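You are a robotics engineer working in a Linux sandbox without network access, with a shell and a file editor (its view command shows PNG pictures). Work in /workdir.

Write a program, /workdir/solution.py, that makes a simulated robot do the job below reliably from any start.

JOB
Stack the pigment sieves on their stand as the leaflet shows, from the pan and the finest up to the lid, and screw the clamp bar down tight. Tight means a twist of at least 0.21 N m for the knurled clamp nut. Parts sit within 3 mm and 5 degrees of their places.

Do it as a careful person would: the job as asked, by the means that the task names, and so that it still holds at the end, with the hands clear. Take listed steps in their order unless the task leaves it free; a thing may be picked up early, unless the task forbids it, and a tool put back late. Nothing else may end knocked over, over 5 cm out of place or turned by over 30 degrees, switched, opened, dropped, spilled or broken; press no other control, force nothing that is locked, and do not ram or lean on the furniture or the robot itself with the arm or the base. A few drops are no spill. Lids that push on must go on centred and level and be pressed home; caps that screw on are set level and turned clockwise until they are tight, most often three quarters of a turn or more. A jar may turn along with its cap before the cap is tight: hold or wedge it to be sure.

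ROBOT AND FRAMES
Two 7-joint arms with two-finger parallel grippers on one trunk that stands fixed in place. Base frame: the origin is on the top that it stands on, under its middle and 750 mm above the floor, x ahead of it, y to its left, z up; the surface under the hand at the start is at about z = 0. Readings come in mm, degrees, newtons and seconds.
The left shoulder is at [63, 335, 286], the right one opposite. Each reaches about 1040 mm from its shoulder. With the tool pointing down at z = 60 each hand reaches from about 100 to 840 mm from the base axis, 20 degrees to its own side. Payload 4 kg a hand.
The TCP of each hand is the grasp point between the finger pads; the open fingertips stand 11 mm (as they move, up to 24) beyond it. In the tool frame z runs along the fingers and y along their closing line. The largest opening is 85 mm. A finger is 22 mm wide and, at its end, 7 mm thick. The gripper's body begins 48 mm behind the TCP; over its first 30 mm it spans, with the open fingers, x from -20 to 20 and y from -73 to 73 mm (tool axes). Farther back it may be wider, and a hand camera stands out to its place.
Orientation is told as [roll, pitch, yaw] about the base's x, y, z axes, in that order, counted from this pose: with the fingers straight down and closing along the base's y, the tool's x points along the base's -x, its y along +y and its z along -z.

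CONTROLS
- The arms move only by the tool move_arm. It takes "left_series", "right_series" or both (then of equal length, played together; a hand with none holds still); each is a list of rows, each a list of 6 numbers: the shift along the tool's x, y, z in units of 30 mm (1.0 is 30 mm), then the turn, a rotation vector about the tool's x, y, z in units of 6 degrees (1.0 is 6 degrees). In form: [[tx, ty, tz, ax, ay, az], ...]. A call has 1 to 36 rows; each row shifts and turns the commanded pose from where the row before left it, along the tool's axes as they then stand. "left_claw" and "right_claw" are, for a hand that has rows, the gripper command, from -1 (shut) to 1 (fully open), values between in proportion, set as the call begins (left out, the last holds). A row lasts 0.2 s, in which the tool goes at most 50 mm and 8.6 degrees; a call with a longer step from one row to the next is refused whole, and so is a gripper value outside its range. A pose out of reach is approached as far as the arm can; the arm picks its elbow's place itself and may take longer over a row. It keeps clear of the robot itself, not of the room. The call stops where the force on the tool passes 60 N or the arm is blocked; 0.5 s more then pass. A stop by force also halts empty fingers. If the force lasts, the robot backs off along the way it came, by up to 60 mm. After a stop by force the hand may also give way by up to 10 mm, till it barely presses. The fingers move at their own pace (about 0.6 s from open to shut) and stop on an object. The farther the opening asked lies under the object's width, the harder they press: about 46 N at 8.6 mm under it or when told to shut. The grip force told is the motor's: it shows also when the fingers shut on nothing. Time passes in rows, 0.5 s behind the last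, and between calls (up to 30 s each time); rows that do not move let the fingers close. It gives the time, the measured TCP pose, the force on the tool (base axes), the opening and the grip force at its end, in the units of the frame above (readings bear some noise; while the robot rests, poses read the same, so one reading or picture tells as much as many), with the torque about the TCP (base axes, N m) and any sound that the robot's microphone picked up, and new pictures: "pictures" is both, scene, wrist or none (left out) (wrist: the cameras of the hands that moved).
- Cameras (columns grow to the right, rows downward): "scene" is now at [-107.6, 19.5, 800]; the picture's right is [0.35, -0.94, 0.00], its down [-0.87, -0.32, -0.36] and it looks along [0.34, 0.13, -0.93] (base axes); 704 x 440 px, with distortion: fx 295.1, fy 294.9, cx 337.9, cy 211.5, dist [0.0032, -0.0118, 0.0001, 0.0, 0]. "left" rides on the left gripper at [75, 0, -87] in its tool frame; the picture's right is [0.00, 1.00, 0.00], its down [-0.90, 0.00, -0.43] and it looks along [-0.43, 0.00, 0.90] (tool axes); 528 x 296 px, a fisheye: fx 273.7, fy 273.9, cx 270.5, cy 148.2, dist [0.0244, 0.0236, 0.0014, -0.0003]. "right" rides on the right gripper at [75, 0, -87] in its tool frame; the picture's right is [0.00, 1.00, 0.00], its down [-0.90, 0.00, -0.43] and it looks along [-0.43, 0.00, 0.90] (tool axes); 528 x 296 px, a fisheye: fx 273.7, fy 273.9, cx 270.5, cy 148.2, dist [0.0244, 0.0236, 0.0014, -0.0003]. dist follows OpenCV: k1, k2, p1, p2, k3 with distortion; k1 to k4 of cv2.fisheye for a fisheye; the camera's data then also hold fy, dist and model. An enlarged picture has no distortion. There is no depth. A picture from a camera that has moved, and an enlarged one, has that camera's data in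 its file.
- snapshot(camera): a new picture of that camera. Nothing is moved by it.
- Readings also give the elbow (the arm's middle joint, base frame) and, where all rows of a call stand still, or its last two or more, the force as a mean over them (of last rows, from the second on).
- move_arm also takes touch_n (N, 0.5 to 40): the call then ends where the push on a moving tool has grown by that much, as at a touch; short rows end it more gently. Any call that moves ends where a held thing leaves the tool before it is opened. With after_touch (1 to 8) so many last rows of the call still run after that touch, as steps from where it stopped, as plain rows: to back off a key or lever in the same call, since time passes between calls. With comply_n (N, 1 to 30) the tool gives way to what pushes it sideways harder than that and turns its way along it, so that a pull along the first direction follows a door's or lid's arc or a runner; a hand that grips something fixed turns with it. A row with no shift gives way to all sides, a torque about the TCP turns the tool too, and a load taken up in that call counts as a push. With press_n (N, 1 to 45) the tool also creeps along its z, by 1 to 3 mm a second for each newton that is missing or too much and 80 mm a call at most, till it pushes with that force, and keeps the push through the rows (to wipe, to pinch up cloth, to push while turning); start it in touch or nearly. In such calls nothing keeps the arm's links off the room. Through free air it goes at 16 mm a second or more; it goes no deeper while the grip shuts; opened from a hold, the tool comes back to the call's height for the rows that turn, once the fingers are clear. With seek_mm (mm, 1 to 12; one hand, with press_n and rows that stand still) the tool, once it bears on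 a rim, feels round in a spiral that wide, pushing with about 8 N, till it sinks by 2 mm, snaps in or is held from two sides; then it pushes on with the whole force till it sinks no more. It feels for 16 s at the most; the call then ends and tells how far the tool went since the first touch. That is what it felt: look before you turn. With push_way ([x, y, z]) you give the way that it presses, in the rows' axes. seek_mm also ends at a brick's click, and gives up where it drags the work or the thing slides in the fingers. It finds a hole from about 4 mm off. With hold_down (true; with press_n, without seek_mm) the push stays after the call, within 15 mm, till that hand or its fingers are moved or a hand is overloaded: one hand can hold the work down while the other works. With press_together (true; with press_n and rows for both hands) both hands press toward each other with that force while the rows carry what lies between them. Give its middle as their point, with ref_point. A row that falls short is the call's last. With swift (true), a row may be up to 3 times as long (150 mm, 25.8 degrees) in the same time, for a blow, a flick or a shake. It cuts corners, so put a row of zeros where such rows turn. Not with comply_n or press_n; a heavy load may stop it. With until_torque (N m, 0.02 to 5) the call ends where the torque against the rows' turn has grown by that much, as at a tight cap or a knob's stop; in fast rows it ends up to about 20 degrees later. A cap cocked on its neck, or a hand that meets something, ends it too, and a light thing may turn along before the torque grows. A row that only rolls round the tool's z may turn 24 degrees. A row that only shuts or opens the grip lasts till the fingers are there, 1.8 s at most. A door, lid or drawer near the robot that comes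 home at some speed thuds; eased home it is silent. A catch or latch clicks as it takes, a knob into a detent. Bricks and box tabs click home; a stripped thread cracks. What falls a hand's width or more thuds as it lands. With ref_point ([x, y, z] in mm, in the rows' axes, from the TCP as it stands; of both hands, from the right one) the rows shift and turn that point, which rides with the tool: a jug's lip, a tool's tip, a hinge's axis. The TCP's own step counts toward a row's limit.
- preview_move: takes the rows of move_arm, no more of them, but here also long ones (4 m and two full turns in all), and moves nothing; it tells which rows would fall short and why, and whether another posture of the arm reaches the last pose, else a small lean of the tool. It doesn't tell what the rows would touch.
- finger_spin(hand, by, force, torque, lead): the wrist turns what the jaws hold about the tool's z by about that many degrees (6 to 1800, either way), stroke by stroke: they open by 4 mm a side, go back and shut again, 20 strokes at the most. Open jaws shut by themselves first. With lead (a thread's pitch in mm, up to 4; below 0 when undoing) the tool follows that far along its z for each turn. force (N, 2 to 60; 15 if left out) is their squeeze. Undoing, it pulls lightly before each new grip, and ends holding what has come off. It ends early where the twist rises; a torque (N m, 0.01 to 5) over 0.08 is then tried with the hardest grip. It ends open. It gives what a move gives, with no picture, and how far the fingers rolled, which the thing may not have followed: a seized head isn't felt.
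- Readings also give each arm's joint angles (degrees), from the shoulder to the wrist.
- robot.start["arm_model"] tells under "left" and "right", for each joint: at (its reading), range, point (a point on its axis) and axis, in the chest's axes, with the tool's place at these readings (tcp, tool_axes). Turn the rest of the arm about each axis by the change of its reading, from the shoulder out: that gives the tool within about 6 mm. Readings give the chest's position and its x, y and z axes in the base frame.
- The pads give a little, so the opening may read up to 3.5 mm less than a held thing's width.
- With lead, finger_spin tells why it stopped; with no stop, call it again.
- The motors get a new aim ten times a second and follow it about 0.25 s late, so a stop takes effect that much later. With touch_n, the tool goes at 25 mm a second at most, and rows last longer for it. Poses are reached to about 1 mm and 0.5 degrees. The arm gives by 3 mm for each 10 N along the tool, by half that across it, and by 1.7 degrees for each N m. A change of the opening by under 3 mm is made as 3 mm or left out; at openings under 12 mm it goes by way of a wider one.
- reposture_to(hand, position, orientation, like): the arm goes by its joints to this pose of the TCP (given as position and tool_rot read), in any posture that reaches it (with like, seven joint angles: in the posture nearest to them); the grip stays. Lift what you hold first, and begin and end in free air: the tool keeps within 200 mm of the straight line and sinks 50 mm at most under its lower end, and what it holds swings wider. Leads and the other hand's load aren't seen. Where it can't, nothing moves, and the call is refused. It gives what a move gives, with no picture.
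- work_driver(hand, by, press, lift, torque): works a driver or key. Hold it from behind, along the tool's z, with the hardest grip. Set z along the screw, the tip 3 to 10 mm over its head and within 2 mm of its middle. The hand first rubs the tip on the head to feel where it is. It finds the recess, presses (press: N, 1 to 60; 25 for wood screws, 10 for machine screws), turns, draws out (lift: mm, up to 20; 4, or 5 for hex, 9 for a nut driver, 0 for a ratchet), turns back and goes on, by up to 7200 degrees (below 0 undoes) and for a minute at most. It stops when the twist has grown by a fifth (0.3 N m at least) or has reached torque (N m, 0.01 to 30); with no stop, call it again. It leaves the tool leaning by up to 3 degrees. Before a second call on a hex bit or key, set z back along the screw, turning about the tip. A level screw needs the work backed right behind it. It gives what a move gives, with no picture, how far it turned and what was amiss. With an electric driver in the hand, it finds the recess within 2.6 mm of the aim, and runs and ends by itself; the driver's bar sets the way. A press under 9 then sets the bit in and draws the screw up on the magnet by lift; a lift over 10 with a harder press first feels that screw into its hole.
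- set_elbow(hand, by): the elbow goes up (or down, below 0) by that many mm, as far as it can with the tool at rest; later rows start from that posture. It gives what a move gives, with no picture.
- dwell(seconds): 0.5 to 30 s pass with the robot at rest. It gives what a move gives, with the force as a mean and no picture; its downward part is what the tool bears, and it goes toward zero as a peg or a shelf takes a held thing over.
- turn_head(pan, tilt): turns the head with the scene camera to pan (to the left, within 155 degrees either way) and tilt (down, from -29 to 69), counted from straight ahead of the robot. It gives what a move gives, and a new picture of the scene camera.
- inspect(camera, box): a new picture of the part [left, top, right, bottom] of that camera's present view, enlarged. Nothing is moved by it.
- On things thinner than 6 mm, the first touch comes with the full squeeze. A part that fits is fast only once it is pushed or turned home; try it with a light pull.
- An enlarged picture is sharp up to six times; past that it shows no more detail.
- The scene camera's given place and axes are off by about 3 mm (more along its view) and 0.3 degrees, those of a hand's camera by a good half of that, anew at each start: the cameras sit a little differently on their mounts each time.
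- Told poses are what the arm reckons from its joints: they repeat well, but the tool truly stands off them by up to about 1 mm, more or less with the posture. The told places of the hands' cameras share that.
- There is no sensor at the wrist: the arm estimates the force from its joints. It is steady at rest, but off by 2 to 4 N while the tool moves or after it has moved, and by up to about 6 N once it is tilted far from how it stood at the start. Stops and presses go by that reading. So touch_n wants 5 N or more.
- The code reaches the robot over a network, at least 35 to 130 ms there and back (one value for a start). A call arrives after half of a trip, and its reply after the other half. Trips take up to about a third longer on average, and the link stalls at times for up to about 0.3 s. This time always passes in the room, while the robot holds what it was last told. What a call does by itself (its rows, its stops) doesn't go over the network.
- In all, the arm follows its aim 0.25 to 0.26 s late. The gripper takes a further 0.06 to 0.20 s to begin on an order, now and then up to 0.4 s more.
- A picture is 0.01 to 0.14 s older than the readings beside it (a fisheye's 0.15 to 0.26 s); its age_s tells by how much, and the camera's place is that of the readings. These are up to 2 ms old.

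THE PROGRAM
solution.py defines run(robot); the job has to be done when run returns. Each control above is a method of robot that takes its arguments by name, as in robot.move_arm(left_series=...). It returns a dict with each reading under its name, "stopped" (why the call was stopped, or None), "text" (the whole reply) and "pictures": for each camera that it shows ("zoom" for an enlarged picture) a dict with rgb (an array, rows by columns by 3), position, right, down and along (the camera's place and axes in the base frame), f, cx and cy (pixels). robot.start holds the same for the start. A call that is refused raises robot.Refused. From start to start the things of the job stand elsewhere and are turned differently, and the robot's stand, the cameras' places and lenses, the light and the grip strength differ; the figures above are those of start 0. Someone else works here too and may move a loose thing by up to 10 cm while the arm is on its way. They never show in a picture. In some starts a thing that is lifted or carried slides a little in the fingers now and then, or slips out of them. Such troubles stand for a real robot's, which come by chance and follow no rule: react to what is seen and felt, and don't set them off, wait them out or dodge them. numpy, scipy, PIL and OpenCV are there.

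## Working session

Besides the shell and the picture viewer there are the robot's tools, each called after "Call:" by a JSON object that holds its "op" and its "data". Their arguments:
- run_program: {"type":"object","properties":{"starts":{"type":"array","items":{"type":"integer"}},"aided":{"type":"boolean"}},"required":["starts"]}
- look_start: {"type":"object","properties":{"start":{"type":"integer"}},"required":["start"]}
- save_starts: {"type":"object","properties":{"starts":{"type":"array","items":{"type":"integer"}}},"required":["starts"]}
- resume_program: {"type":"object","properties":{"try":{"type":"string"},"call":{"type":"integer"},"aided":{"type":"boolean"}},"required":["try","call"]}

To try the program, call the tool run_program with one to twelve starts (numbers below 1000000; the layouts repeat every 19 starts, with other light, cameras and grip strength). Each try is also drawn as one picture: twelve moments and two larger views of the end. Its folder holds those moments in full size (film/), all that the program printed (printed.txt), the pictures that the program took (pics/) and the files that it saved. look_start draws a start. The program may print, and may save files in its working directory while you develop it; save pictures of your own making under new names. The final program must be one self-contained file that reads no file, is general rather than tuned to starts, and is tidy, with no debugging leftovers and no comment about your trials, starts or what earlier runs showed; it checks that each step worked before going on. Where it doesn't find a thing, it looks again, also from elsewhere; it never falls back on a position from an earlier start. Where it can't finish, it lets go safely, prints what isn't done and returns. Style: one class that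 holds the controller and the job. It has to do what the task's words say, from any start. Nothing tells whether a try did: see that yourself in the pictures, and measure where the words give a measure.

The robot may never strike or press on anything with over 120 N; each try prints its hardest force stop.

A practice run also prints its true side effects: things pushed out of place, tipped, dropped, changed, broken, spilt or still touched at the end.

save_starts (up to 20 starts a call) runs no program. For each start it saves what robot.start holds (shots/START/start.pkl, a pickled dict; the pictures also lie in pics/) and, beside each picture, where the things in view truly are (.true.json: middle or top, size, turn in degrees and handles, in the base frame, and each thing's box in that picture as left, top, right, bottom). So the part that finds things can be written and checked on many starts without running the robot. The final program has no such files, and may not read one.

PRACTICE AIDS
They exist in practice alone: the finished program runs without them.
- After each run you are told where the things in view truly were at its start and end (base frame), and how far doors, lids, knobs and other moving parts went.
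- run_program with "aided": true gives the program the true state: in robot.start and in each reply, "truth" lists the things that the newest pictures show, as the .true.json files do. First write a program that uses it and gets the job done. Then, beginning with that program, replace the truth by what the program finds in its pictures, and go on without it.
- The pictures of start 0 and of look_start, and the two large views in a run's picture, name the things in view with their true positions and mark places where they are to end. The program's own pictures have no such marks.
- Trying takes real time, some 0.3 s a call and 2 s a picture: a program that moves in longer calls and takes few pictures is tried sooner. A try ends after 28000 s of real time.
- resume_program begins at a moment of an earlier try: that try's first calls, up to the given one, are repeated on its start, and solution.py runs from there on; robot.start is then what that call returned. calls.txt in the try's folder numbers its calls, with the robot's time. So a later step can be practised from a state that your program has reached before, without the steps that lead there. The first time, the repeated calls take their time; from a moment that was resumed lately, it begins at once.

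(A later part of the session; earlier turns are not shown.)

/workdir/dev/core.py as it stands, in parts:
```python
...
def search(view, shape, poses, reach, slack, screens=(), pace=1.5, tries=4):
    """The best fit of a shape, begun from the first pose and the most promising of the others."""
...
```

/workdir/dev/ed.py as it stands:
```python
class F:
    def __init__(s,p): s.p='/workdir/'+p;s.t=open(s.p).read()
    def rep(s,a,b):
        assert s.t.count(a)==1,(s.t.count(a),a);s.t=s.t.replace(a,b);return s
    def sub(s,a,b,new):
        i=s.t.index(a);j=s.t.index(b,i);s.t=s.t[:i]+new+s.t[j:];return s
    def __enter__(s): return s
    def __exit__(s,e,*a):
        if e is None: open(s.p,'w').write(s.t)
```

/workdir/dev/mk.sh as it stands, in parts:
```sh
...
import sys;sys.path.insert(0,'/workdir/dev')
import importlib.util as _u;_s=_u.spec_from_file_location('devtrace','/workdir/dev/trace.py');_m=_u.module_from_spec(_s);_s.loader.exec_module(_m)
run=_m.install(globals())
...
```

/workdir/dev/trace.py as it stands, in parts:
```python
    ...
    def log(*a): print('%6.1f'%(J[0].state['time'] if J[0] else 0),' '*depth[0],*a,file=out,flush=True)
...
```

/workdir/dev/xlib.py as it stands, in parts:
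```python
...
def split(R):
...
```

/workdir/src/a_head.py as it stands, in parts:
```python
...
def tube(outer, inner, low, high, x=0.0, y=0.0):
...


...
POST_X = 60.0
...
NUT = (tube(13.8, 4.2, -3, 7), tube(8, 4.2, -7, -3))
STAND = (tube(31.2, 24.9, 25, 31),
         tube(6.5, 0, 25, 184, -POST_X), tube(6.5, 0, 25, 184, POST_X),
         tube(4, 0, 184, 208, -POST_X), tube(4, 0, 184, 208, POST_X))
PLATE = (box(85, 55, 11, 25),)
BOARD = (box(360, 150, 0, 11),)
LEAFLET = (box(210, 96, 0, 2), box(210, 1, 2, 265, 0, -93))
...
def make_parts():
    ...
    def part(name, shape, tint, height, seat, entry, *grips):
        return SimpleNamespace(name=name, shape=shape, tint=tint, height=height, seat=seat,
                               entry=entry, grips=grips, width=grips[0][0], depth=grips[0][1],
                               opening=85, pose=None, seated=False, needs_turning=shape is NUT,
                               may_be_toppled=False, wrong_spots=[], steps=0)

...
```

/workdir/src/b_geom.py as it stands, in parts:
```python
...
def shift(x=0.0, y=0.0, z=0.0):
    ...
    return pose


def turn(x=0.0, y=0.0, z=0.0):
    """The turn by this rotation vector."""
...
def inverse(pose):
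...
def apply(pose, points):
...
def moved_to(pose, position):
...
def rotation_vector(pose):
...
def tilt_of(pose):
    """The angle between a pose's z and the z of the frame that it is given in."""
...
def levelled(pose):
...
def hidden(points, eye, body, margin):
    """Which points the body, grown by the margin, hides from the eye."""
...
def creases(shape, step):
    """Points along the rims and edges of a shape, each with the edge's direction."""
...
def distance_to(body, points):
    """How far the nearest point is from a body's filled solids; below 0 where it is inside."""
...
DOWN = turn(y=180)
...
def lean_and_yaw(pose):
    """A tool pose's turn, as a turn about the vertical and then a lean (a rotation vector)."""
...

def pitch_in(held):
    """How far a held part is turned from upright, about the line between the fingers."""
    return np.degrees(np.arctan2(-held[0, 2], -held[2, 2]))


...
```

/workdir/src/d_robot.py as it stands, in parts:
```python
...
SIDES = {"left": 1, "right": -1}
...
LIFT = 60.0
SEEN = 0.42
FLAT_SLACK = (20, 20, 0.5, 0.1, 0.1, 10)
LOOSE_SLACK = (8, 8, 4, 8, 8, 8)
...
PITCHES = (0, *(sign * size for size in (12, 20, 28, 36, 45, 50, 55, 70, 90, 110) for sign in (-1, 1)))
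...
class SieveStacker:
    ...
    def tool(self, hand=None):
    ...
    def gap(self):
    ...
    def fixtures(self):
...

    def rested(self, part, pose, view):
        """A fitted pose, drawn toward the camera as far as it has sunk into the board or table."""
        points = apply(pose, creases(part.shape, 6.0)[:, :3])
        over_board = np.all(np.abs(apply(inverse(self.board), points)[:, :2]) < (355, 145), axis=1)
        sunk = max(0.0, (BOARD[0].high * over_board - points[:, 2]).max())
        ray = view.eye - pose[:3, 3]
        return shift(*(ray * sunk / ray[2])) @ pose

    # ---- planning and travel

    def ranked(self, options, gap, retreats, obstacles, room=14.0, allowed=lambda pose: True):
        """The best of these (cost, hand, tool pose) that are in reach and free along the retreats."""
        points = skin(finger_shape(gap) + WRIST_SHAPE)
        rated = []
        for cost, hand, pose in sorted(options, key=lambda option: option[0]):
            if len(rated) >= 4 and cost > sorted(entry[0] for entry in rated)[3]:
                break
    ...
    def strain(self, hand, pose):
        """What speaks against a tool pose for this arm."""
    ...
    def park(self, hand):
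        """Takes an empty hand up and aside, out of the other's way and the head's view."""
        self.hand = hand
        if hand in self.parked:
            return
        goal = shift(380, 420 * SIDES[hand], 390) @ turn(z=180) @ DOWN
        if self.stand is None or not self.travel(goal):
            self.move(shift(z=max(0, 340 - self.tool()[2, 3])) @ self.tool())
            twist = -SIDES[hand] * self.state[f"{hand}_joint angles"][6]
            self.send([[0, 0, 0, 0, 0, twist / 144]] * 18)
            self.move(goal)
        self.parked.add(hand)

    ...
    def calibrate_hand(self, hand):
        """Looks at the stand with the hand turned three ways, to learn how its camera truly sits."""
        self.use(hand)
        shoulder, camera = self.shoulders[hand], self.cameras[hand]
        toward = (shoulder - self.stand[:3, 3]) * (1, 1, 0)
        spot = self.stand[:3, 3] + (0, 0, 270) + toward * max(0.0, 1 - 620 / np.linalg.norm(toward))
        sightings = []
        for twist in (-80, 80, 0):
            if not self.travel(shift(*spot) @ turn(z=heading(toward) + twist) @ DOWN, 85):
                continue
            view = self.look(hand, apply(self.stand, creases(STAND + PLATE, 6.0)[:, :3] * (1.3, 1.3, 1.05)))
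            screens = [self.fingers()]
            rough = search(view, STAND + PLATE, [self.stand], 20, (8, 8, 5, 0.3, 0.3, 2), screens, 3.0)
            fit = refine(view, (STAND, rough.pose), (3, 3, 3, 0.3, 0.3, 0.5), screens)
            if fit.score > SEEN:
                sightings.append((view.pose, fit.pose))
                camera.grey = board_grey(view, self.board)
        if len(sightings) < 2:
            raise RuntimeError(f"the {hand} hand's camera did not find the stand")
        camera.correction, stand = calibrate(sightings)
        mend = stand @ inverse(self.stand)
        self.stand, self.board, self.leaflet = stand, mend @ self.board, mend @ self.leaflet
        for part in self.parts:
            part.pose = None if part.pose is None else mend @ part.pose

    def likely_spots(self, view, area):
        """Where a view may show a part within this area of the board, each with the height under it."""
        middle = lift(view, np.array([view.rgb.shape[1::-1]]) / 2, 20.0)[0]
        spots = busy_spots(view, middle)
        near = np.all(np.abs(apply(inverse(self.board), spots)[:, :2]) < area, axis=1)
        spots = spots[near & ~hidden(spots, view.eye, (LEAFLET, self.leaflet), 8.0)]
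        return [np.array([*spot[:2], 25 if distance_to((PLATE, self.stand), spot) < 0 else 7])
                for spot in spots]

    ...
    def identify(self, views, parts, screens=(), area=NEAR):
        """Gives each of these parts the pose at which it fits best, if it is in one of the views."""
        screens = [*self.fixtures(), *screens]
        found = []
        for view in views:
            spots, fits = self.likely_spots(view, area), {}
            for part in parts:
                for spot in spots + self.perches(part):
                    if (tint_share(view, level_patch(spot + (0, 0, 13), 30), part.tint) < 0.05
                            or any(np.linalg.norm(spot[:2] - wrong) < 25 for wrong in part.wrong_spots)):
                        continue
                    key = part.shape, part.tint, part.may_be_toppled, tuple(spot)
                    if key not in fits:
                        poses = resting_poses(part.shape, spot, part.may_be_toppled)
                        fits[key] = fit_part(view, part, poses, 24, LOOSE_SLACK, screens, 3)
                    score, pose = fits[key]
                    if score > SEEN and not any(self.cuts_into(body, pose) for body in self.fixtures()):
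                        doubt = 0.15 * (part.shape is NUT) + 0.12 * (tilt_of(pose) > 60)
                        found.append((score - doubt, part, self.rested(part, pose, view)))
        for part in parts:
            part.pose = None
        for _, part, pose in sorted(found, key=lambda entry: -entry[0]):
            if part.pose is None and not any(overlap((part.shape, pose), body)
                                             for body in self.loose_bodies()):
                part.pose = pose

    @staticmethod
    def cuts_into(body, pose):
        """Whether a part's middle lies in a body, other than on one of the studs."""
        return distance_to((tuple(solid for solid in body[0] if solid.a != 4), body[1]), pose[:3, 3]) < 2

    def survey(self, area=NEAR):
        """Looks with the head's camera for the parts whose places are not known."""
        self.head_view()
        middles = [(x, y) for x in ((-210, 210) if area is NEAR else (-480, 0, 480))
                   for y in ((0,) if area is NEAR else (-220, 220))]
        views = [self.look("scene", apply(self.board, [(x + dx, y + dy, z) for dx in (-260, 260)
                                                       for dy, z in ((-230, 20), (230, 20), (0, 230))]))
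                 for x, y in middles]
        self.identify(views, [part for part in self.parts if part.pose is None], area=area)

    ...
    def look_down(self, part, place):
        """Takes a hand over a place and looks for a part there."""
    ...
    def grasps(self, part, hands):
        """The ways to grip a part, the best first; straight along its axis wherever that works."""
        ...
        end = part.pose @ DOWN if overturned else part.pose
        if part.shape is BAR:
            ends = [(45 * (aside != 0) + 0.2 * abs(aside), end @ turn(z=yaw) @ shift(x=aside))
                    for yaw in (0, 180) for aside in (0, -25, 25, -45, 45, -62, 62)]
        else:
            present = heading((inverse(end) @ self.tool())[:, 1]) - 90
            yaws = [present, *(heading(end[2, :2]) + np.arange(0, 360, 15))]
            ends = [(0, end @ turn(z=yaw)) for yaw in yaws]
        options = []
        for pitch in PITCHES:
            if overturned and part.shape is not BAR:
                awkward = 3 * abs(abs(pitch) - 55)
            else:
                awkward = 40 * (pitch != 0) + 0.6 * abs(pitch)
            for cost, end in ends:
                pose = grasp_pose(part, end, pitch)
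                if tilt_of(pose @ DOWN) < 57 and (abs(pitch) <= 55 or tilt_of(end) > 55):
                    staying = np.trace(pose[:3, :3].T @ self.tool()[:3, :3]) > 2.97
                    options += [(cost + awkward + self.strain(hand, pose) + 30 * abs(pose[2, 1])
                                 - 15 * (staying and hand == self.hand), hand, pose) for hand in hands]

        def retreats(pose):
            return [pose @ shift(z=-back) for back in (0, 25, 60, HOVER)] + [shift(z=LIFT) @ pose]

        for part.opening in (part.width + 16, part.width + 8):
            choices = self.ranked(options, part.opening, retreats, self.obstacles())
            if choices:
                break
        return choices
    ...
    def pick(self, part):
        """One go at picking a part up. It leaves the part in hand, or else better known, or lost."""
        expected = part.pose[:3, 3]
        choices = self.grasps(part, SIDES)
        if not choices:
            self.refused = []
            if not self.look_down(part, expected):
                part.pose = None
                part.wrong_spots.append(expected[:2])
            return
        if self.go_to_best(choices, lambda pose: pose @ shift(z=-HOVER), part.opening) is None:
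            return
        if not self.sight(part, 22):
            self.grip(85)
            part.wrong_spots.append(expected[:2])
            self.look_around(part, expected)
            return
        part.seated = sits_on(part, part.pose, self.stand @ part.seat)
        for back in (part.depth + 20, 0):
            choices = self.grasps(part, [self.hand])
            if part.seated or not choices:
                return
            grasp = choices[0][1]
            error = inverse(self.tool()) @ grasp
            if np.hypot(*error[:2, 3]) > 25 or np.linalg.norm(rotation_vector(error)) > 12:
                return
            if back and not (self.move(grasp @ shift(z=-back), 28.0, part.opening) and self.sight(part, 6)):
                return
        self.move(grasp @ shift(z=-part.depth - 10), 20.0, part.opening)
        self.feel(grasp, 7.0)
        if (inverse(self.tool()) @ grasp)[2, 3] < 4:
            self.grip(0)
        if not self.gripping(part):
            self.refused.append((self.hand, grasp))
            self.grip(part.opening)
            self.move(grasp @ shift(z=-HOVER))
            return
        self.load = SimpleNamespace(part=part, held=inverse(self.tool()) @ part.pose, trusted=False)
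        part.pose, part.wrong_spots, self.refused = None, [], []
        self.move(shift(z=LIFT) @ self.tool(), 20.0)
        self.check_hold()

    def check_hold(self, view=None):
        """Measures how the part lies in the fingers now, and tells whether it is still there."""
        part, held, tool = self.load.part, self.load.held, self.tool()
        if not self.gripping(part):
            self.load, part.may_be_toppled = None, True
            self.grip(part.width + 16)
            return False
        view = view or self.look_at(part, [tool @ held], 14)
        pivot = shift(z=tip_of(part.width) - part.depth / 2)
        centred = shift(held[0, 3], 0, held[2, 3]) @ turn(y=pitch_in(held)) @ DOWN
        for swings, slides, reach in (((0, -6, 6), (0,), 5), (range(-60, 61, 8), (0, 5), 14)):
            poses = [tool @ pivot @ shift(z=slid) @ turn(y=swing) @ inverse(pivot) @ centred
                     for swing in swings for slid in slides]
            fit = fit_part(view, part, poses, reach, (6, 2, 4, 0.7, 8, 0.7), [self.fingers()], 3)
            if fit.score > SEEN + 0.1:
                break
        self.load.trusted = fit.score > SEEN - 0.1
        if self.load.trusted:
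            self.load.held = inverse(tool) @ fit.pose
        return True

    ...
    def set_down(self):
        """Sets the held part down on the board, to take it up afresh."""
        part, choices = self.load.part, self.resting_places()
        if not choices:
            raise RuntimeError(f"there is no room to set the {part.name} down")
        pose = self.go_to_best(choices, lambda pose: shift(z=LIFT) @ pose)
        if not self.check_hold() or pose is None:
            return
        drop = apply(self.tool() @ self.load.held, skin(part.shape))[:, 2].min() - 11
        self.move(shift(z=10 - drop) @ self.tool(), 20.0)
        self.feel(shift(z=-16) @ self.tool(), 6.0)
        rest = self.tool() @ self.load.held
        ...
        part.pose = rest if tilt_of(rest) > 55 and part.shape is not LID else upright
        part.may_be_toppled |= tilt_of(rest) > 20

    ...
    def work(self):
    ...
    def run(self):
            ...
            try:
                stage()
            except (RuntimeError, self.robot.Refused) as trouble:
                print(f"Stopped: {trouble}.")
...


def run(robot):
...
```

```bash
cd /workdir && python3 - <<'X'
import glob,re,collections,numpy as np
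S=collections.defaultdict(list)
for f in glob.glob('runs/01[568]*/trace.txt'):
    cur=None
    for l in open(f):
        if '> place' in l: cur=l.split('> place')[1].split()[-1]
        m=re.search(r'fit#\d+ (\w+) ([\d.]+)',l)
        if m and cur: S[(m.group(1),cur)].append(float(m.group(2)))
for k in sorted(S): v=np.sort(S[k]);print(k,len(v),v[:12].round(2).tolist(),'med',np.median(v))
X
```

```text
('check_hold', 'bar') 28 [0.65, 0.65, 0.67, 0.68, 0.69, 0.69, 0.72, 0.72, 0.73, 0.73, 0.74, 0.75] med 0.77
('check_hold', 'lid') 34 [0.54, 0.63, 0.64, 0.66, 0.67, 0.68, 0.69, 0.7, 0.7, 0.7, 0.71, 0.71] med 0.73
('check_hold', 'nut') 48 [0.61, 0.62, 0.63, 0.63, 0.63, 0.63, 0.63, 0.64, 0.64, 0.64, 0.64, 0.64] med 0.68
('check_hold', 'pan') 44 [0.63, 0.66, 0.67, 0.68, 0.68, 0.68, 0.68, 0.68, 0.69, 0.69, 0.69, 0.69] med 0.715
('check_hold', 'sieve') 196 [0.63, 0.66, 0.67, 0.69, 0.69, 0.7, 0.7, 0.7, 0.71, 0.71, 0.71, 0.71] med 0.78
('check_seat', 'bar') 10 [0.69, 0.69, 0.71, 0.72, 0.73, 0.74, 0.75, 0.77, 0.79, 0.79] med 0.735
('check_seat', 'lid') 12 [0.81, 0.81, 0.81, 0.81, 0.82, 0.82, 0.82, 0.83, 0.83, 0.84, 0.84, 0.84] med 0.82
('check_seat', 'nut') 19 [0.67, 0.68, 0.69, 0.69, 0.69, 0.69, 0.7, 0.71, 0.71, 0.71, 0.71, 0.71] med 0.71
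('check_seat', 'pan') 22 [0.71, 0.73, 0.74, 0.74, 0.75, 0.75, 0.76, 0.76, 0.77, 0.77, 0.79, 0.79] med 0.79
('check_seat', 'sieve') 74 [0.73, 0.73, 0.73, 0.74, 0.74, 0.75, 0.75, 0.75, 0.75, 0.76, 0.76, 0.77] med 0.81
('measure_seat', 'bar') 16 [0.54, 0.58, 0.58, 0.58, 0.59, 0.59, 0.6, 0.6, 0.64, 0.65, 0.67, 0.67] med 0.62
('measure_seat', 'lid') 20 [0.62, 0.62, 0.63, 0.63, 0.63, 0.63, 0.63, 0.63, 0.64, 0.64, 0.64, 0.65] med 0.64
('measure_seat', 'nut') 31 [0.5, 0.53, 0.55, 0.57, 0.57, 0.58, 0.6, 0.6, 0.6, 0.6, 0.61, 0.61] med 0.62
('measure_seat', 'pan') 40 [0.58, 0.58, 0.6, 0.61, 0.61, 0.62, 0.63, 0.64, 0.64, 0.64, 0.65, 0.65] med 0.67
('measure_seat', 'sieve') 124 [0.48, 0.55, 0.56, 0.57, 0.57, 0.58, 0.58, 0.58, 0.59, 0.59, 0.59, 0.59] med 0.66
('measure_stand', 'bar') 4 [0.5, 0.55, 0.65, 0.69] med 0.6000000000000001
('measure_stand', 'lid') 4 [0.63, 0.65, 0.67, 0.68] med 0.66
('measure_stand', 'nut') 9 [0.56, 0.57, 0.57, 0.59, 0.6, 0.61, 0.62, 0.62, 0.66] med 0.6
('measure_stand', 'pan') 4 [0.67, 0.68, 0.69, 0.71] med 0.685
('measure_stand', 'sieve') 25 [0.58, 0.58, 0.6, 0.6, 0.63, 0.63, 0.64, 0.64, 0.64, 0.64, 0.65, 0.65] med 0.65
('screw_down', 'nut') 82 [0.11, 0.11, 0.12, 0.12, 0.13, 0.13, 0.13, 0.14, 0.14, 0.15, 0.15, 0.17] med 0.63
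('sight', 'bar') 80 [0.73, 0.79, 0.8, 0.82, 0.83, 0.83, 0.83, 0.84, 0.84, 0.84, 0.84, 0.84] med 0.875
('sight', 'lid') 36 [0.67, 0.68, 0.7, 0.73, 0.73, 0.76, 0.76, 0.77, 0.79, 0.79, 0.79, 0.79] med 0.8
('sight', 'nut') 57 [0.0, 0.0, 0.64, 0.64, 0.65, 0.65, 0.65, 0.66, 0.66, 0.66, 0.66, 0.66] med 0.68
('sight', 'pan') 94 [0.0, 0.0, 0.0, 0.14, 0.17, 0.26, 0.31, 0.36, 0.4, 0.4, 0.41, 0.41] med 0.595
('sight', 'sieve') 223 [0.0, 0.0, 0.0, 0.0, 0.0, 0.55, 0.65, 0.68, 0.72, 0.73, 0.73, 0.73] med 0.81
```

```bash
cd /workdir/dev && python3 - <<'X'
from ed import F
with F('src/a_head.py') as f:
    f.rep("may_be_toppled=False, wrong_spots=[], steps=0)","may_be_toppled=False, wrong_spots=[], misses=0, steps=0)")
with F('src/d_robot.py') as f:
    f.rep("part.may_be_toppled |= tilt_of(rest) > 20","part.may_be_toppled |= bool(tilt_of(rest) > 20)")
    f.rep("""            except (RuntimeError, self.robot.Refused) as trouble:""","""            except Exception as trouble:""")
    f.sub('    def rested(','    # ---- planning','''    def rested(self, part, pose, view):
        """A fitted pose as it can lie: flat on flat ground, and not sunk into the board or table."""
        corners = creases(part.shape, 6.0)[:, :3]
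        outside = (np.abs(apply(inverse(self.board) @ pose, corners)[:, :2]) - (360, 150)).max(1)
        if tilt_of(pose) < 6 and pose[2, 3] < 35 and (outside.max() < -5 or outside.min() > 5):
            pose = turn(*-lean_and_yaw(pose @ DOWN)[0]) @ moved_to(pose, (0, 0, 0)) + shift(*pose[:3, 3]) - np.eye(4)
        sunk = max(0.0, (BOARD[0].high * (outside < -5) - apply(pose, corners)[:, 2]).max())
        ray = view.eye - pose[:3, 3]
        return shift(*(ray * sunk / ray[2])) @ pose

''')
    f.rep("pose = turn(*-lean_and_yaw(pose @ DOWN)[0]) @ moved_to(pose, (0, 0, 0)) + shift(*pose[:3, 3]) - np.eye(4)","pose = shift(z=pose[2, 3]) @ levelled(pose)")
    f.rep("""        spots = spots[near & ~hidden(spots, view.eye, (LEAFLET, self.leaflet), 8.0)]
""","""        spots = spots[near & ~hidden(spots, view.eye, (LEAFLET, self.leaflet), 8.0)
                      & (np.hypot(*(spots - self.stand[:3, 3])[:, :2].T) > 40)]
""")
    f.rep("""                    if score > SEEN and not any(self.cuts_into(body, pose) for body in self.fixtures()):
                        doubt = 0.15 * (part.shape is NUT) + 0.12 * (tilt_of(pose) > 60)
""","""                    on_stand = np.hypot(*(pose - self.stand)[:2, 3]) < 40
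                    if score > SEEN and part.may_be_toppled >= on_stand and not self.sunk_in_fixture(pose):
                        doubt = 0.15 * (part.shape is NUT) + 0.12 * (tilt_of(pose) > 60) + 0.2 * on_stand
""")
    f.sub("    @staticmethod\n    def cuts_into","    def survey",'''    def sunk_in_fixture(self, pose):
        """Whether a part's middle would lie in a fixture, other than round one of the studs."""
        return any(distance_to((tuple(solid for solid in shape if solid not in STUDS), place), pose[:3, 3]) < 2
                   for shape, place in self.fixtures())

''')
    f.rep("""        if fit.score > SEEN:
            part.pose = self.rested(part, fit.pose, view)
        return fit.score > SEEN
""","""        if fit.score > CLEARLY_SEEN:
            part.pose = self.rested(part, fit.pose, view)
        return fit.score > CLEARLY_SEEN
""")
    f.rep("SEEN = 0.42\n","GLIMPSED, SEEN, CLEARLY_SEEN = 0.32, 0.42, 0.52\n")
    f.t=f.t.replace("SEEN - 0.1","GLIMPSED").replace("SEEN + 0.1","CLEARLY_SEEN")
    f.rep("""                    staying = np.trace(pose[:3, :3].T @ self.tool()[:3, :3]) > 2.97
                    options += [(cost + awkward + self.strain(hand, pose) + 30 * abs(pose[2, 1])
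                                 - 15 * (staying and hand == self.hand), hand, pose) for hand in hands]
""","""                    staying = 15 * part.misses * in_line(tool, pose)
                    options += [(cost + awkward + self.strain(hand, pose) + 30 * abs(pose[2, 1])
                                 - staying * (hand == self.hand), hand, pose) for hand in hands]
""")
    f.rep("""        options = []
        for pitch in PITCHES:""","""        options, tool = [], self.tool()
        for pitch in PITCHES:""")
    f.rep("""            error = inverse(self.tool()) @ grasp
            if np.hypot(*error[:2, 3]) > 25 or np.linalg.norm(rotation_vector(error)) > 12:
                return
""","""            if not in_line(self.tool(), grasp):
                return
""")
    f.rep("""        choices = self.grasps(part, SIDES)
        if not choices:
            self.refused = []
            if not self.look_down(part, expected):
                part.pose = None
                part.wrong_spots.append(expected[:2])
            return
""","""        choices = self.grasps(part, SIDES)
        part.misses += 1
        if not choices or part.misses > 8:
            self.refused = []
            if part.misses > 8 or not self.look_down(part, expected):
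                part.pose, part.misses = None, 0
                part.wrong_spots.append(expected[:2])
            return
""")
    f.rep("part.pose, part.wrong_spots, self.refused = None, [], []","part.pose, part.wrong_spots, part.misses, self.refused = None, [], 0, []")
with F('src/a_head.py') as f:
    f.rep("""STAND = (tube(31.2, 24.9, 25, 31),
         tube(6.5, 0, 25, 184, -POST_X), tube(6.5, 0, 25, 184, POST_X),
         tube(4, 0, 184, 208, -POST_X), tube(4, 0, 184, 208, POST_X))
""","""STUDS = (tube(4, 0, 184, 208, -POST_X), tube(4, 0, 184, 208, POST_X))
STAND = (tube(31.2, 24.9, 25, 31), tube(6.5, 0, 25, 184, -POST_X), tube(6.5, 0, 25, 184, POST_X), *STUDS)
""")
with F('src/b_geom.py') as f:
    f.rep('''def pitch_in(held):''','''def in_line(tool, grasp):
    """Whether the tool comes to the grasp by going along its own axis, give or take a little."""
    error = inverse(tool) @ grasp
    return np.hypot(*error[:2, 3]) < 25 and np.trace(error[:3, :3]) > 1 + 2 * np.cos(np.radians(12))


def pitch_in(held):''')
with F('dev/trace.py') as f:
    f.rep("""gap {j.gap()}\"""","""gap {j.gap()} J {np.round(j.state[j.hand+'_joint angles']).astype(int).tolist()}\"""")
    f.rep("""        try: go(j) if go else j.run()""","""        work=j.work
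        def work2():
            try: work()
            except RuntimeError: raise
            except Exception: log(traceback.format_exc());raise
        j.work=work2;log(os.getcwd())
        try: go(j) if go else j.run()""")
X
cd .. && sh dev/mk.sh && python3 -c "import solution"
```

```text
(no output)
```

```bash
cd /workdir && echo '{}' > dev/cfg.json
```

```text
(no output)
```

Call:
{"op": "run_program", "data": {"starts": [40,47,55,56]}}

```text
start 40: the program ran to its end; ended at 823 s after 414 calls; force stops 0; side effects: none; picture: runs/019_start40/film.png
truly, at the start (base frame, mm): steel pan middle [387.0, 191.0, 27.0], turned 138.0 degrees; blue test sieve middle [599.0, -251.0, 25.0], turned 1.0 degrees; green test sieve middle [413.0, 343.0, 25.0], turned 39.0 degrees; yellow test sieve middle [397.0, 74.0, 25.0], turned -55.0 degrees; orange test sieve middle [663.0, -91.0, 22.0], turned 91.0 degrees; red test sieve middle [594.0, -180.0, 25.0], turned -82.0 degrees; sieve lid middle [509.0, -367.0, 20.0], turned -169.0 degrees; clamp bar middle [602.0, 1.0, 17.0], turned -89.0 degrees; knurled clamp nut middle [494.0, 353.0, 18.0], turned -162.0 degrees; knurled clamp nut middle [596.0, 274.0, 18.0], turned -126.0 degrees; sieve stand middle [520.0, 0.0, 110.0], turned 90.0 degrees; pigment sieves work board middle [505.0, 0.0, 5.0], turned 90.0 degrees; pigment sieves leaflet middle [198.0, -54.0, 133.0], turned 88.0 degrees
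truly, at the end (base frame, mm): steel pan middle [520.0, 0.0, 41.0], turned 138.0 degrees; blue test sieve middle [520.0, 0.0, 65.0], turned -13.0 degrees; green test sieve middle [521.0, 0.0, 86.0], turned -12.0 degrees; yellow test sieve middle [520.0, 0.0, 108.0], turned -58.0 degrees; orange test sieve middle [520.0, 0.0, 130.0], turned 130.0 degrees; red test sieve middle [521.0, 0.0, 152.0], turned -60.0 degrees; sieve lid middle [520.0, 0.0, 171.0], turned -42.0 degrees; clamp bar middle [602.0, 1.0, 17.0], turned -89.0 degrees; knurled clamp nut middle [494.0, 353.0, 18.0], turned -162.0 degrees; knurled clamp nut middle [596.0, 274.0, 18.0], turned -126.0 degrees; wet room sliding door middle [290.0, 823.0, 311.0], slid to 1060.0 (shut 0.0, open 1060.0)
truly, parts that move: wet room sliding door slides from 0 (shut) to 1060 (open) mm: 1060 at the start, 1060 to 1060 on the way, 1060 at the end
Stopped: the clamp bar would not go into its place.
Not done: clamp bar, first clamp nut, second clamp nut.

start 47: the program ran to its end; ended at 1706 s after 992 calls; force stops 0; side effects: none; picture: runs/019_start47/film.png
truly, at the start (base frame, mm): steel pan middle [398.0, 106.0, 27.0], turned 6.0 degrees; blue test sieve middle [610.0, -305.0, 25.0], turned -103.0 degrees; green test sieve middle [666.0, 304.0, 21.0], turned 147.0 degrees; yellow test sieve middle [444.0, -129.0, 25.0], turned 11.0 degrees; orange test sieve middle [663.0, 97.0, 22.0], turned 152.0 degrees; red test sieve middle [519.0, -295.0, 25.0], turned -111.0 degrees; sieve lid middle [618.0, -202.0, 22.0], turned -121.0 degrees; clamp bar middle [648.0, -41.0, 17.0], turned 116.0 degrees; knurled clamp nut middle [630.0, 178.0, 18.0], turned -106.0 degrees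; knurled clamp nut middle [340.0, 271.0, 14.0], turned -85.0 degrees; sieve stand middle [520.0, 0.0, 110.0], turned 90.0 degrees; pigment sieves work board middle [505.0, 0.0, 5.0], turned 90.0 degrees; pigment sieves leaflet middle [195.0, 40.0, 133.0], turned 90.0 degrees
truly, at the end (base frame, mm): steel pan middle [519.0, -1.0, 41.0], turned 4.0 degrees; blue test sieve middle [519.0, 0.0, 65.0], turned -58.0 degrees; green test sieve middle [519.0, 0.0, 86.0], turned 106.0 degrees; yellow test sieve middle [519.0, -1.0, 108.0], turned -8.0 degrees; orange test sieve middle [519.0, 0.0, 130.0], turned 111.0 degrees; red test sieve middle [518.0, 0.0, 152.0], turned -74.0 degrees; sieve lid middle [518.0, 0.0, 171.0], turned -102.0 degrees; clamp bar middle [520.0, 0.0, 190.0], turned 89.0 degrees; knurled clamp nut middle [519.0, -61.0, 203.0], turned -152.0 degrees; knurled clamp nut middle [340.0, 271.0, 14.0], turned -85.0 degrees; wet room sliding door middle [290.0, 823.0, 311.0], slid to 1060.0 (shut 0.0, open 1060.0)
truly, parts that move: wet room sliding door slides from 0 (shut) to 1060 (open) mm: 1060 at the start, 1060 to 1060 on the way, 1060 at the end
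Stopped: the first clamp nut would not go into its place.
Not done: first clamp nut, second clamp nut.

start 55: the program ran to its end; ended at 1709 s after 988 calls; force stops 0; side effects: none; picture: runs/019_start55/film.png
truly, at the start (base frame, mm): steel pan middle [465.0, 110.0, 27.0], turned -107.0 degrees; blue test sieve middle [693.0, -259.0, 14.0], turned 93.0 degrees; green test sieve middle [562.0, 89.0, 25.0], turned -177.0 degrees; yellow test sieve middle [397.0, -236.0, 25.0], turned -9.0 degrees; orange test sieve middle [490.0, 294.0, 25.0], turned 103.0 degrees; red test sieve middle [472.0, -417.0, 23.0], turned -124.0 degrees; sieve lid middle [620.0, -231.0, 22.0], turned 84.0 degrees; clamp bar middle [620.0, -50.0, 17.0], turned 90.0 degrees; knurled clamp nut middle [423.0, 320.0, 10.0], turned -71.0 degrees; knurled clamp nut middle [627.0, 76.0, 18.0], turned 99.0 degrees; pigment sieves leaflet middle [203.0, 11.0, 133.0], turned 95.0 degrees; sieve stand middle [520.0, -50.0, 110.0], turned 90.0 degrees; pigment sieves work board middle [505.0, -50.0, 5.0], turned 90.0 degrees
truly, at the end (base frame, mm): steel pan middle [521.0, -50.0, 41.0], turned -104.0 degrees; blue test sieve middle [521.0, -50.0, 65.0], turned 133.0 degrees; green test sieve middle [521.0, -50.0, 86.0], turned -160.0 degrees; yellow test sieve middle [522.0, -50.0, 108.0], turned 30.0 degrees; orange test sieve middle [522.0, -51.0, 130.0], turned 68.0 degrees; red test sieve middle [523.0, -51.0, 152.0], turned 2.0 degrees; sieve lid middle [523.0, -51.0, 171.0], turned 109.0 degrees; clamp bar middle [522.0, -49.0, 190.0], turned 90.0 degrees; knurled clamp nut middle [520.0, -110.0, 203.0], turned 125.0 degrees; knurled clamp nut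 middle [627.0, 76.0, 18.0], turned 99.0 degrees; wet room sliding door middle [290.0, 773.0, 311.0], slid to 1060.0 (shut 0.0, open 1060.0)
truly, parts that move: wet room sliding door slides from 0 (shut) to 1060 (open) mm: 1060 at the start, 1060 to 1060 on the way, 1060 at the end
Stopped: the first clamp nut would not go into its place.
Not done: first clamp nut, second clamp nut.

start 56: the program ran to its end; ended at 318 s after 294 calls; force stops 0; side effects: none; picture: runs/019_start56/film.png
truly, at the start (base frame, mm): steel pan middle [451.0, 29.0, 27.0], turned -80.0 degrees; blue test sieve middle [244.0, 416.0, 23.0], turned 95.0 degrees; green test sieve middle [510.0, -248.0, 20.0], turned 166.0 degrees; yellow test sieve middle [329.0, -101.0, 25.0], turned -131.0 degrees; orange test sieve middle [186.0, -169.0, 22.0], turned -53.0 degrees; red test sieve middle [434.0, 311.0, 25.0], turned 85.0 degrees; sieve lid middle [230.0, 253.0, 22.0], turned 93.0 degrees; clamp bar middle [184.0, 102.0, 15.0], turned -119.0 degrees; knurled clamp nut middle [208.0, -60.0, 18.0], turned -155.0 degrees; knurled clamp nut middle [343.0, -261.0, 18.0], turned -1.0 degrees; sieve stand middle [330.0, 50.0, 110.0], turned -90.0 degrees; pigment sieves leaflet middle [656.0, 89.0, 133.0], turned -99.0 degrees; pigment sieves work board middle [345.0, 50.0, 5.0], turned -90.0 degrees
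truly, at the end (base frame, mm): steel pan middle [330.0, 50.0, 41.0], turned -66.0 degrees; blue test sieve middle [330.0, 50.0, 65.0], turned -42.0 degrees; green test sieve middle [447.0, -247.0, 25.0], turned -147.0 degrees; yellow test sieve middle [329.0, -101.0, 25.0], turned -131.0 degrees; orange test sieve middle [186.0, -169.0, 22.0], turned -53.0 degrees; red test sieve middle [434.0, 311.0, 25.0], turned 85.0 degrees; sieve lid middle [230.0, 253.0, 22.0], turned 93.0 degrees; clamp bar middle [184.0, 102.0, 15.0], turned -119.0 degrees; knurled clamp nut middle [208.0, -60.0, 18.0], turned -155.0 degrees; knurled clamp nut middle [343.0, -261.0, 18.0], turned -1.0 degrees; wet room sliding door middle [560.0, -773.0, 311.0], slid to 1060.0 (shut 0.0, open 1060.0)
truly, parts that move: wet room sliding door slides from 0 (shut) to 1060 (open) mm: 1060 at the start, 1060 to 1060 on the way, 1060 at the end
Stopped: the green 63 um sieve would not go into its place.
Not done: green 63 um sieve, yellow 90 um sieve, orange 125 um sieve, red 180 um sieve, lid, clamp bar, first clamp nut, second clamp nut.
```

```bash
cd /workdir && python3 dev/brief.py runs/019* | cut -c1-900; awk '/place first/{f=1} f' runs/019_start47/trace.txt | cut -c1-330 | head -60 | tail -48
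```

```text
019_start40 | pan: p f-0 STOP(stopped in row 5 (left hand): the held thing left the to) short DROP@85.8 HUNT p f0 I f6 | blue: p f1 I f6 | green: p f-1 I f6 | yellow: p f0 I f6 | orange: p f-0 DOWN f8 p f-0 I f6 | red: p f-0 I f6 | lid: p f0 I f6 | bar: p p p p p p p p p HUNT p p p p p p p p p HUNT p p p p p p p p p HUNT p p p p p p p p p HUNT p p p p p || 823.0 real 1056 s cpu 324 s | Stopped: the clamp bar would not go into its place. Not done: clamp bar, first clamp nut, second clamp nut.
019_start47 | pan: p f0 I f6 | blue: p f1 I f7 | green: p f-0 DOWN f8 p f0 I f7 | yellow: p f0 I f6 | orange: p f0 DOWN f8 p f1 I f7 | red: p f0 I f7 | lid: p f1 I f6 | bar: p f-1 I f6 | first: p f0 I f6 s900 s900 s372T STOP(stopped in row 4 (left hand): the torque grew by the amo) t0.05 t0.05 s0T STOP(stopped in row 4 (left hand): the torque grew by the amo) t-0.06 t-0.03 s0T STOP(stopped in row 3 (left hand): the torque grew by the amo) t0.05 t0.01 s0T STOP(stopped in row 4 (left hand): the torque grew by the amo) t0.10 t-0.01 s0T STOP(stopped in row 3 (left hand): the torque grew by the amo) t0.02 t-0.04 s0T STOP(stopped in row 3 (left hand): the torque grew by the amo) t0.04 t-0.03 s1T STOP(stopped in row 3 (left hand): the torque grew by the amo) t-0.01 t-0.04 s1T STOP(stopped in row 3 (left hand): the torque grew by the amo) t0.10 t0.06 s1T STOP(stopped in row 3 (left hand): the to
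019_start55 | pan: p f-1 I f6 | blue: p f-1 I f6 | green: p f-1 I f6 | yellow: p f-1 I f6 | orange: p f0 STOP(stopped in row 4 (left hand): the held thing left the to) short DROP@210.7 HUNT p f-1 I f6 | red: p f0 I f6 | lid: p f0 I f6 | bar: p f-1 DOWN f5 p f-0 I f6 | first: p f0 I f6 s890 s900 s373T STOP(stopped in row 3 (left hand): the torque grew by the amo) t0.18 t0.12 s1T STOP(stopped in row 6 (left hand): the torque grew by the amo) t0.08 t0.04 s0T STOP(stopped in row 3 (left hand): the torque grew by the amo) t0.02 t0.01 s0T STOP(stopped in row 2 (left hand): the torque grew by the amo) t0.01 t0.08 s0T STOP(stopped in row 3 (left hand): the torque grew by the amo) t0.20 t0.15 s0T STOP(stopped in row 3 (left hand): the torque grew by the amo) t-0.03 t-0.03 s0T STOP(stopped in row 3 (left hand): the torque grew by the amo) t-0.05 t-0.04 s1T STOP(stopped in row 3 (left hand): the to
019_start56 | pan: p f-0 I f6 | blue: p f0 I f6 | green: p f-0 I noway I noway noway noway I noway noway I DOWN f9 p f0 I noway I noway noway noway I noway noway I DOWN f9 p f-0 I noway I noway noway noway I noway noway I DOWN f10 p f-0 I noway I noway noway noway I noway noway I DOWN f9 p f-0 I noway I noway noway noway I noway noway I DOWN f8 p f-0 I noway I noway noway noway I noway noway I DOWN f10 p f0 I noway I noway noway noway I noway noway I DOWN f9 p f0 I noway I noway noway noway DOWN f10 || 318.2 real 453 s cpu 70 s |  its place. Not done: green 63 um sieve, yellow 90 um sieve, orange 125 um sieve, red 180 um sieve, lid, clamp bar, first clamp nut, second clamp nut.
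 372.0   check_hold held [ 0.   0.6 22.9] pitch 0.3 meas True (0.1s)
 372.0    fit#59 measure_seat 0.62 [520.2   0.3   0.9] tilt 0.1
 372.0   measure_seat [1.1 0.3] (0.2s)
 376.8    send stopped: stopped in row 9 (left hand): the force on the tool changed by as much as was asked; the commanded pose now lies on the row's line, as far along as the tool got F [-0.4, -0.5, 1.1] (0.0s)
 376.8   feel left [ 0.7 -0.1  6.4] l [520.6 -59.2 233.3] lean 0 tw 3 gap 28.1 J [30, 47, -26, 53, 18, 84, -12] (0.0s)
 378.9    fit#60 check_seat 0.71 [520.4 -59.7 210.7] tilt 0.8
 378.9     fit#60 measure_seat 0.61 [520.5   0.1   1.1] tilt 0.1
 378.9    measure_seat [0.9 0.3] (0.2s)
 378.9   check_seat True [ 0.6 -0.8  0.7] tilt 0.8 (0.5s)
 378.9  > screw_down first clamp nut
 381.5   finger_spin None ['fingers rolled: 900.0', 'strokes: 6']
 446.4   fit#61 screw_down 0.64 [521.1 -60.6 207.3] tilt 0.1
 446.4  > screw_down first clamp nut
 448.7   finger_spin None ['fingers rolled: 900.0', 'strokes: 6']
 522.7   fit#62 screw_down 0.64 [521.2 -60.2 204.8] tilt 0.2
 522.7  > screw_down first clamp nut
 525.0   finger_spin the twist at the wrist rose to the torque asked for ['fingers rolled: 372.0', 'strokes: 5', 'stopped: the twist at the wrist rose to the torque asked for']
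 577.2   send stopped: stopped in row 4 (left hand): the torque grew by the amount asked; the commanded pose is now the measured one F [0.1, -0.9, 0.6] (0.0s)
 577.2   twist 0.05 (0.0s)
 582.3   twist 0.05 (0.0s)
 588.4   fit#63 screw_down 0.64 [521.1 -60.3 203.4] tilt 0.3
 588.4  > screw_down first clamp nut
 590.7   finger_spin the twist at the wrist rose to the torque asked for ['fingers rolled: 0.0', 'strokes: 2', 'stopped: the twist at the wrist rose to the torque asked for']
 605.2   send stopped: stopped in row 4 (left hand): the torque grew by the amount asked; the commanded pose is now the measured one F [1.6, -1.4, -0.3] (0.0s)
 605.2   twist -0.06 (0.0s)
 610.4   twist -0.03 (0.0s)
 616.5   fit#64 screw_down 0.62 [520.7 -59.1 203.4] tilt 0.3
 616.5  > screw_down first clamp nut
 618.8   finger_spin the twist at the wrist rose to the torque asked for ['fingers rolled: 0.0', 'strokes: 2', 'stopped: the twist at the wrist rose to the torque asked for']
 632.3   send stopped: stopped in row 3 (left hand): the torque grew by the amount asked; the commanded pose is now the measured one F [-0.1, 0.2, 0.1] (0.0s)
 632.3   twist 0.05 (0.0s)
 637.5   twist 0.01 (0.0s)
 643.6   fit#65 screw_down 0.65 [521.  -60.  203.9] tilt 0.3
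 643.6  > screw_down first clamp nut
 645.9   finger_spin the twist at the wrist rose to the torque asked for ['fingers rolled: 0.0', 'strokes: 2', 'stopped: the twist at the wrist rose to the torque asked for']
 660.3   send stopped: stopped in row 4 (left hand): the torque grew by the amount asked; the commanded pose is now the measured one F [0.1, -1.4, -0.2] (0.0s)
 660.3   twist 0.10 (0.0s)
 665.5   twist -0.01 (0.0s)
 671.8   fit#66 screw_down 0.62 [520.9 -59.9 202.8] tilt 0.1
 671.8  > screw_down first clamp nut
 674.3   finger_spin the twist at the wrist rose to the torque asked for ['fingers rolled: 0.0', 'strokes: 2', 'stopped: the twist at the wrist rose to the torque asked for']
 687.3   send stopped: stopped in row 3 (left hand): the torque grew by the amount asked; the commanded pose is now the measured one F [-0.3, 0.3, 1.2] (0.0s)
 687.3   twist 0.02 (0.0s)
 692.5   twist -0.04 (0.0s)
 698.6   fit#67 screw_down 0.60 [521.  -60.3 203.5] tilt 0.3
 698.6  > screw_down first clamp nut
 700.9   finger_spin the twist at the wrist rose to the torque asked for ['fingers rolled: 0.0', 'strokes: 2', 'stopped: the twist at the wrist rose to the torque asked for']
 714.8   send stopped: stopped in row 3 (left hand): the torque grew by the amount asked; the commanded pose is now the measured one F [-0.5, -0.8, 0.6] (0.0s)
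```

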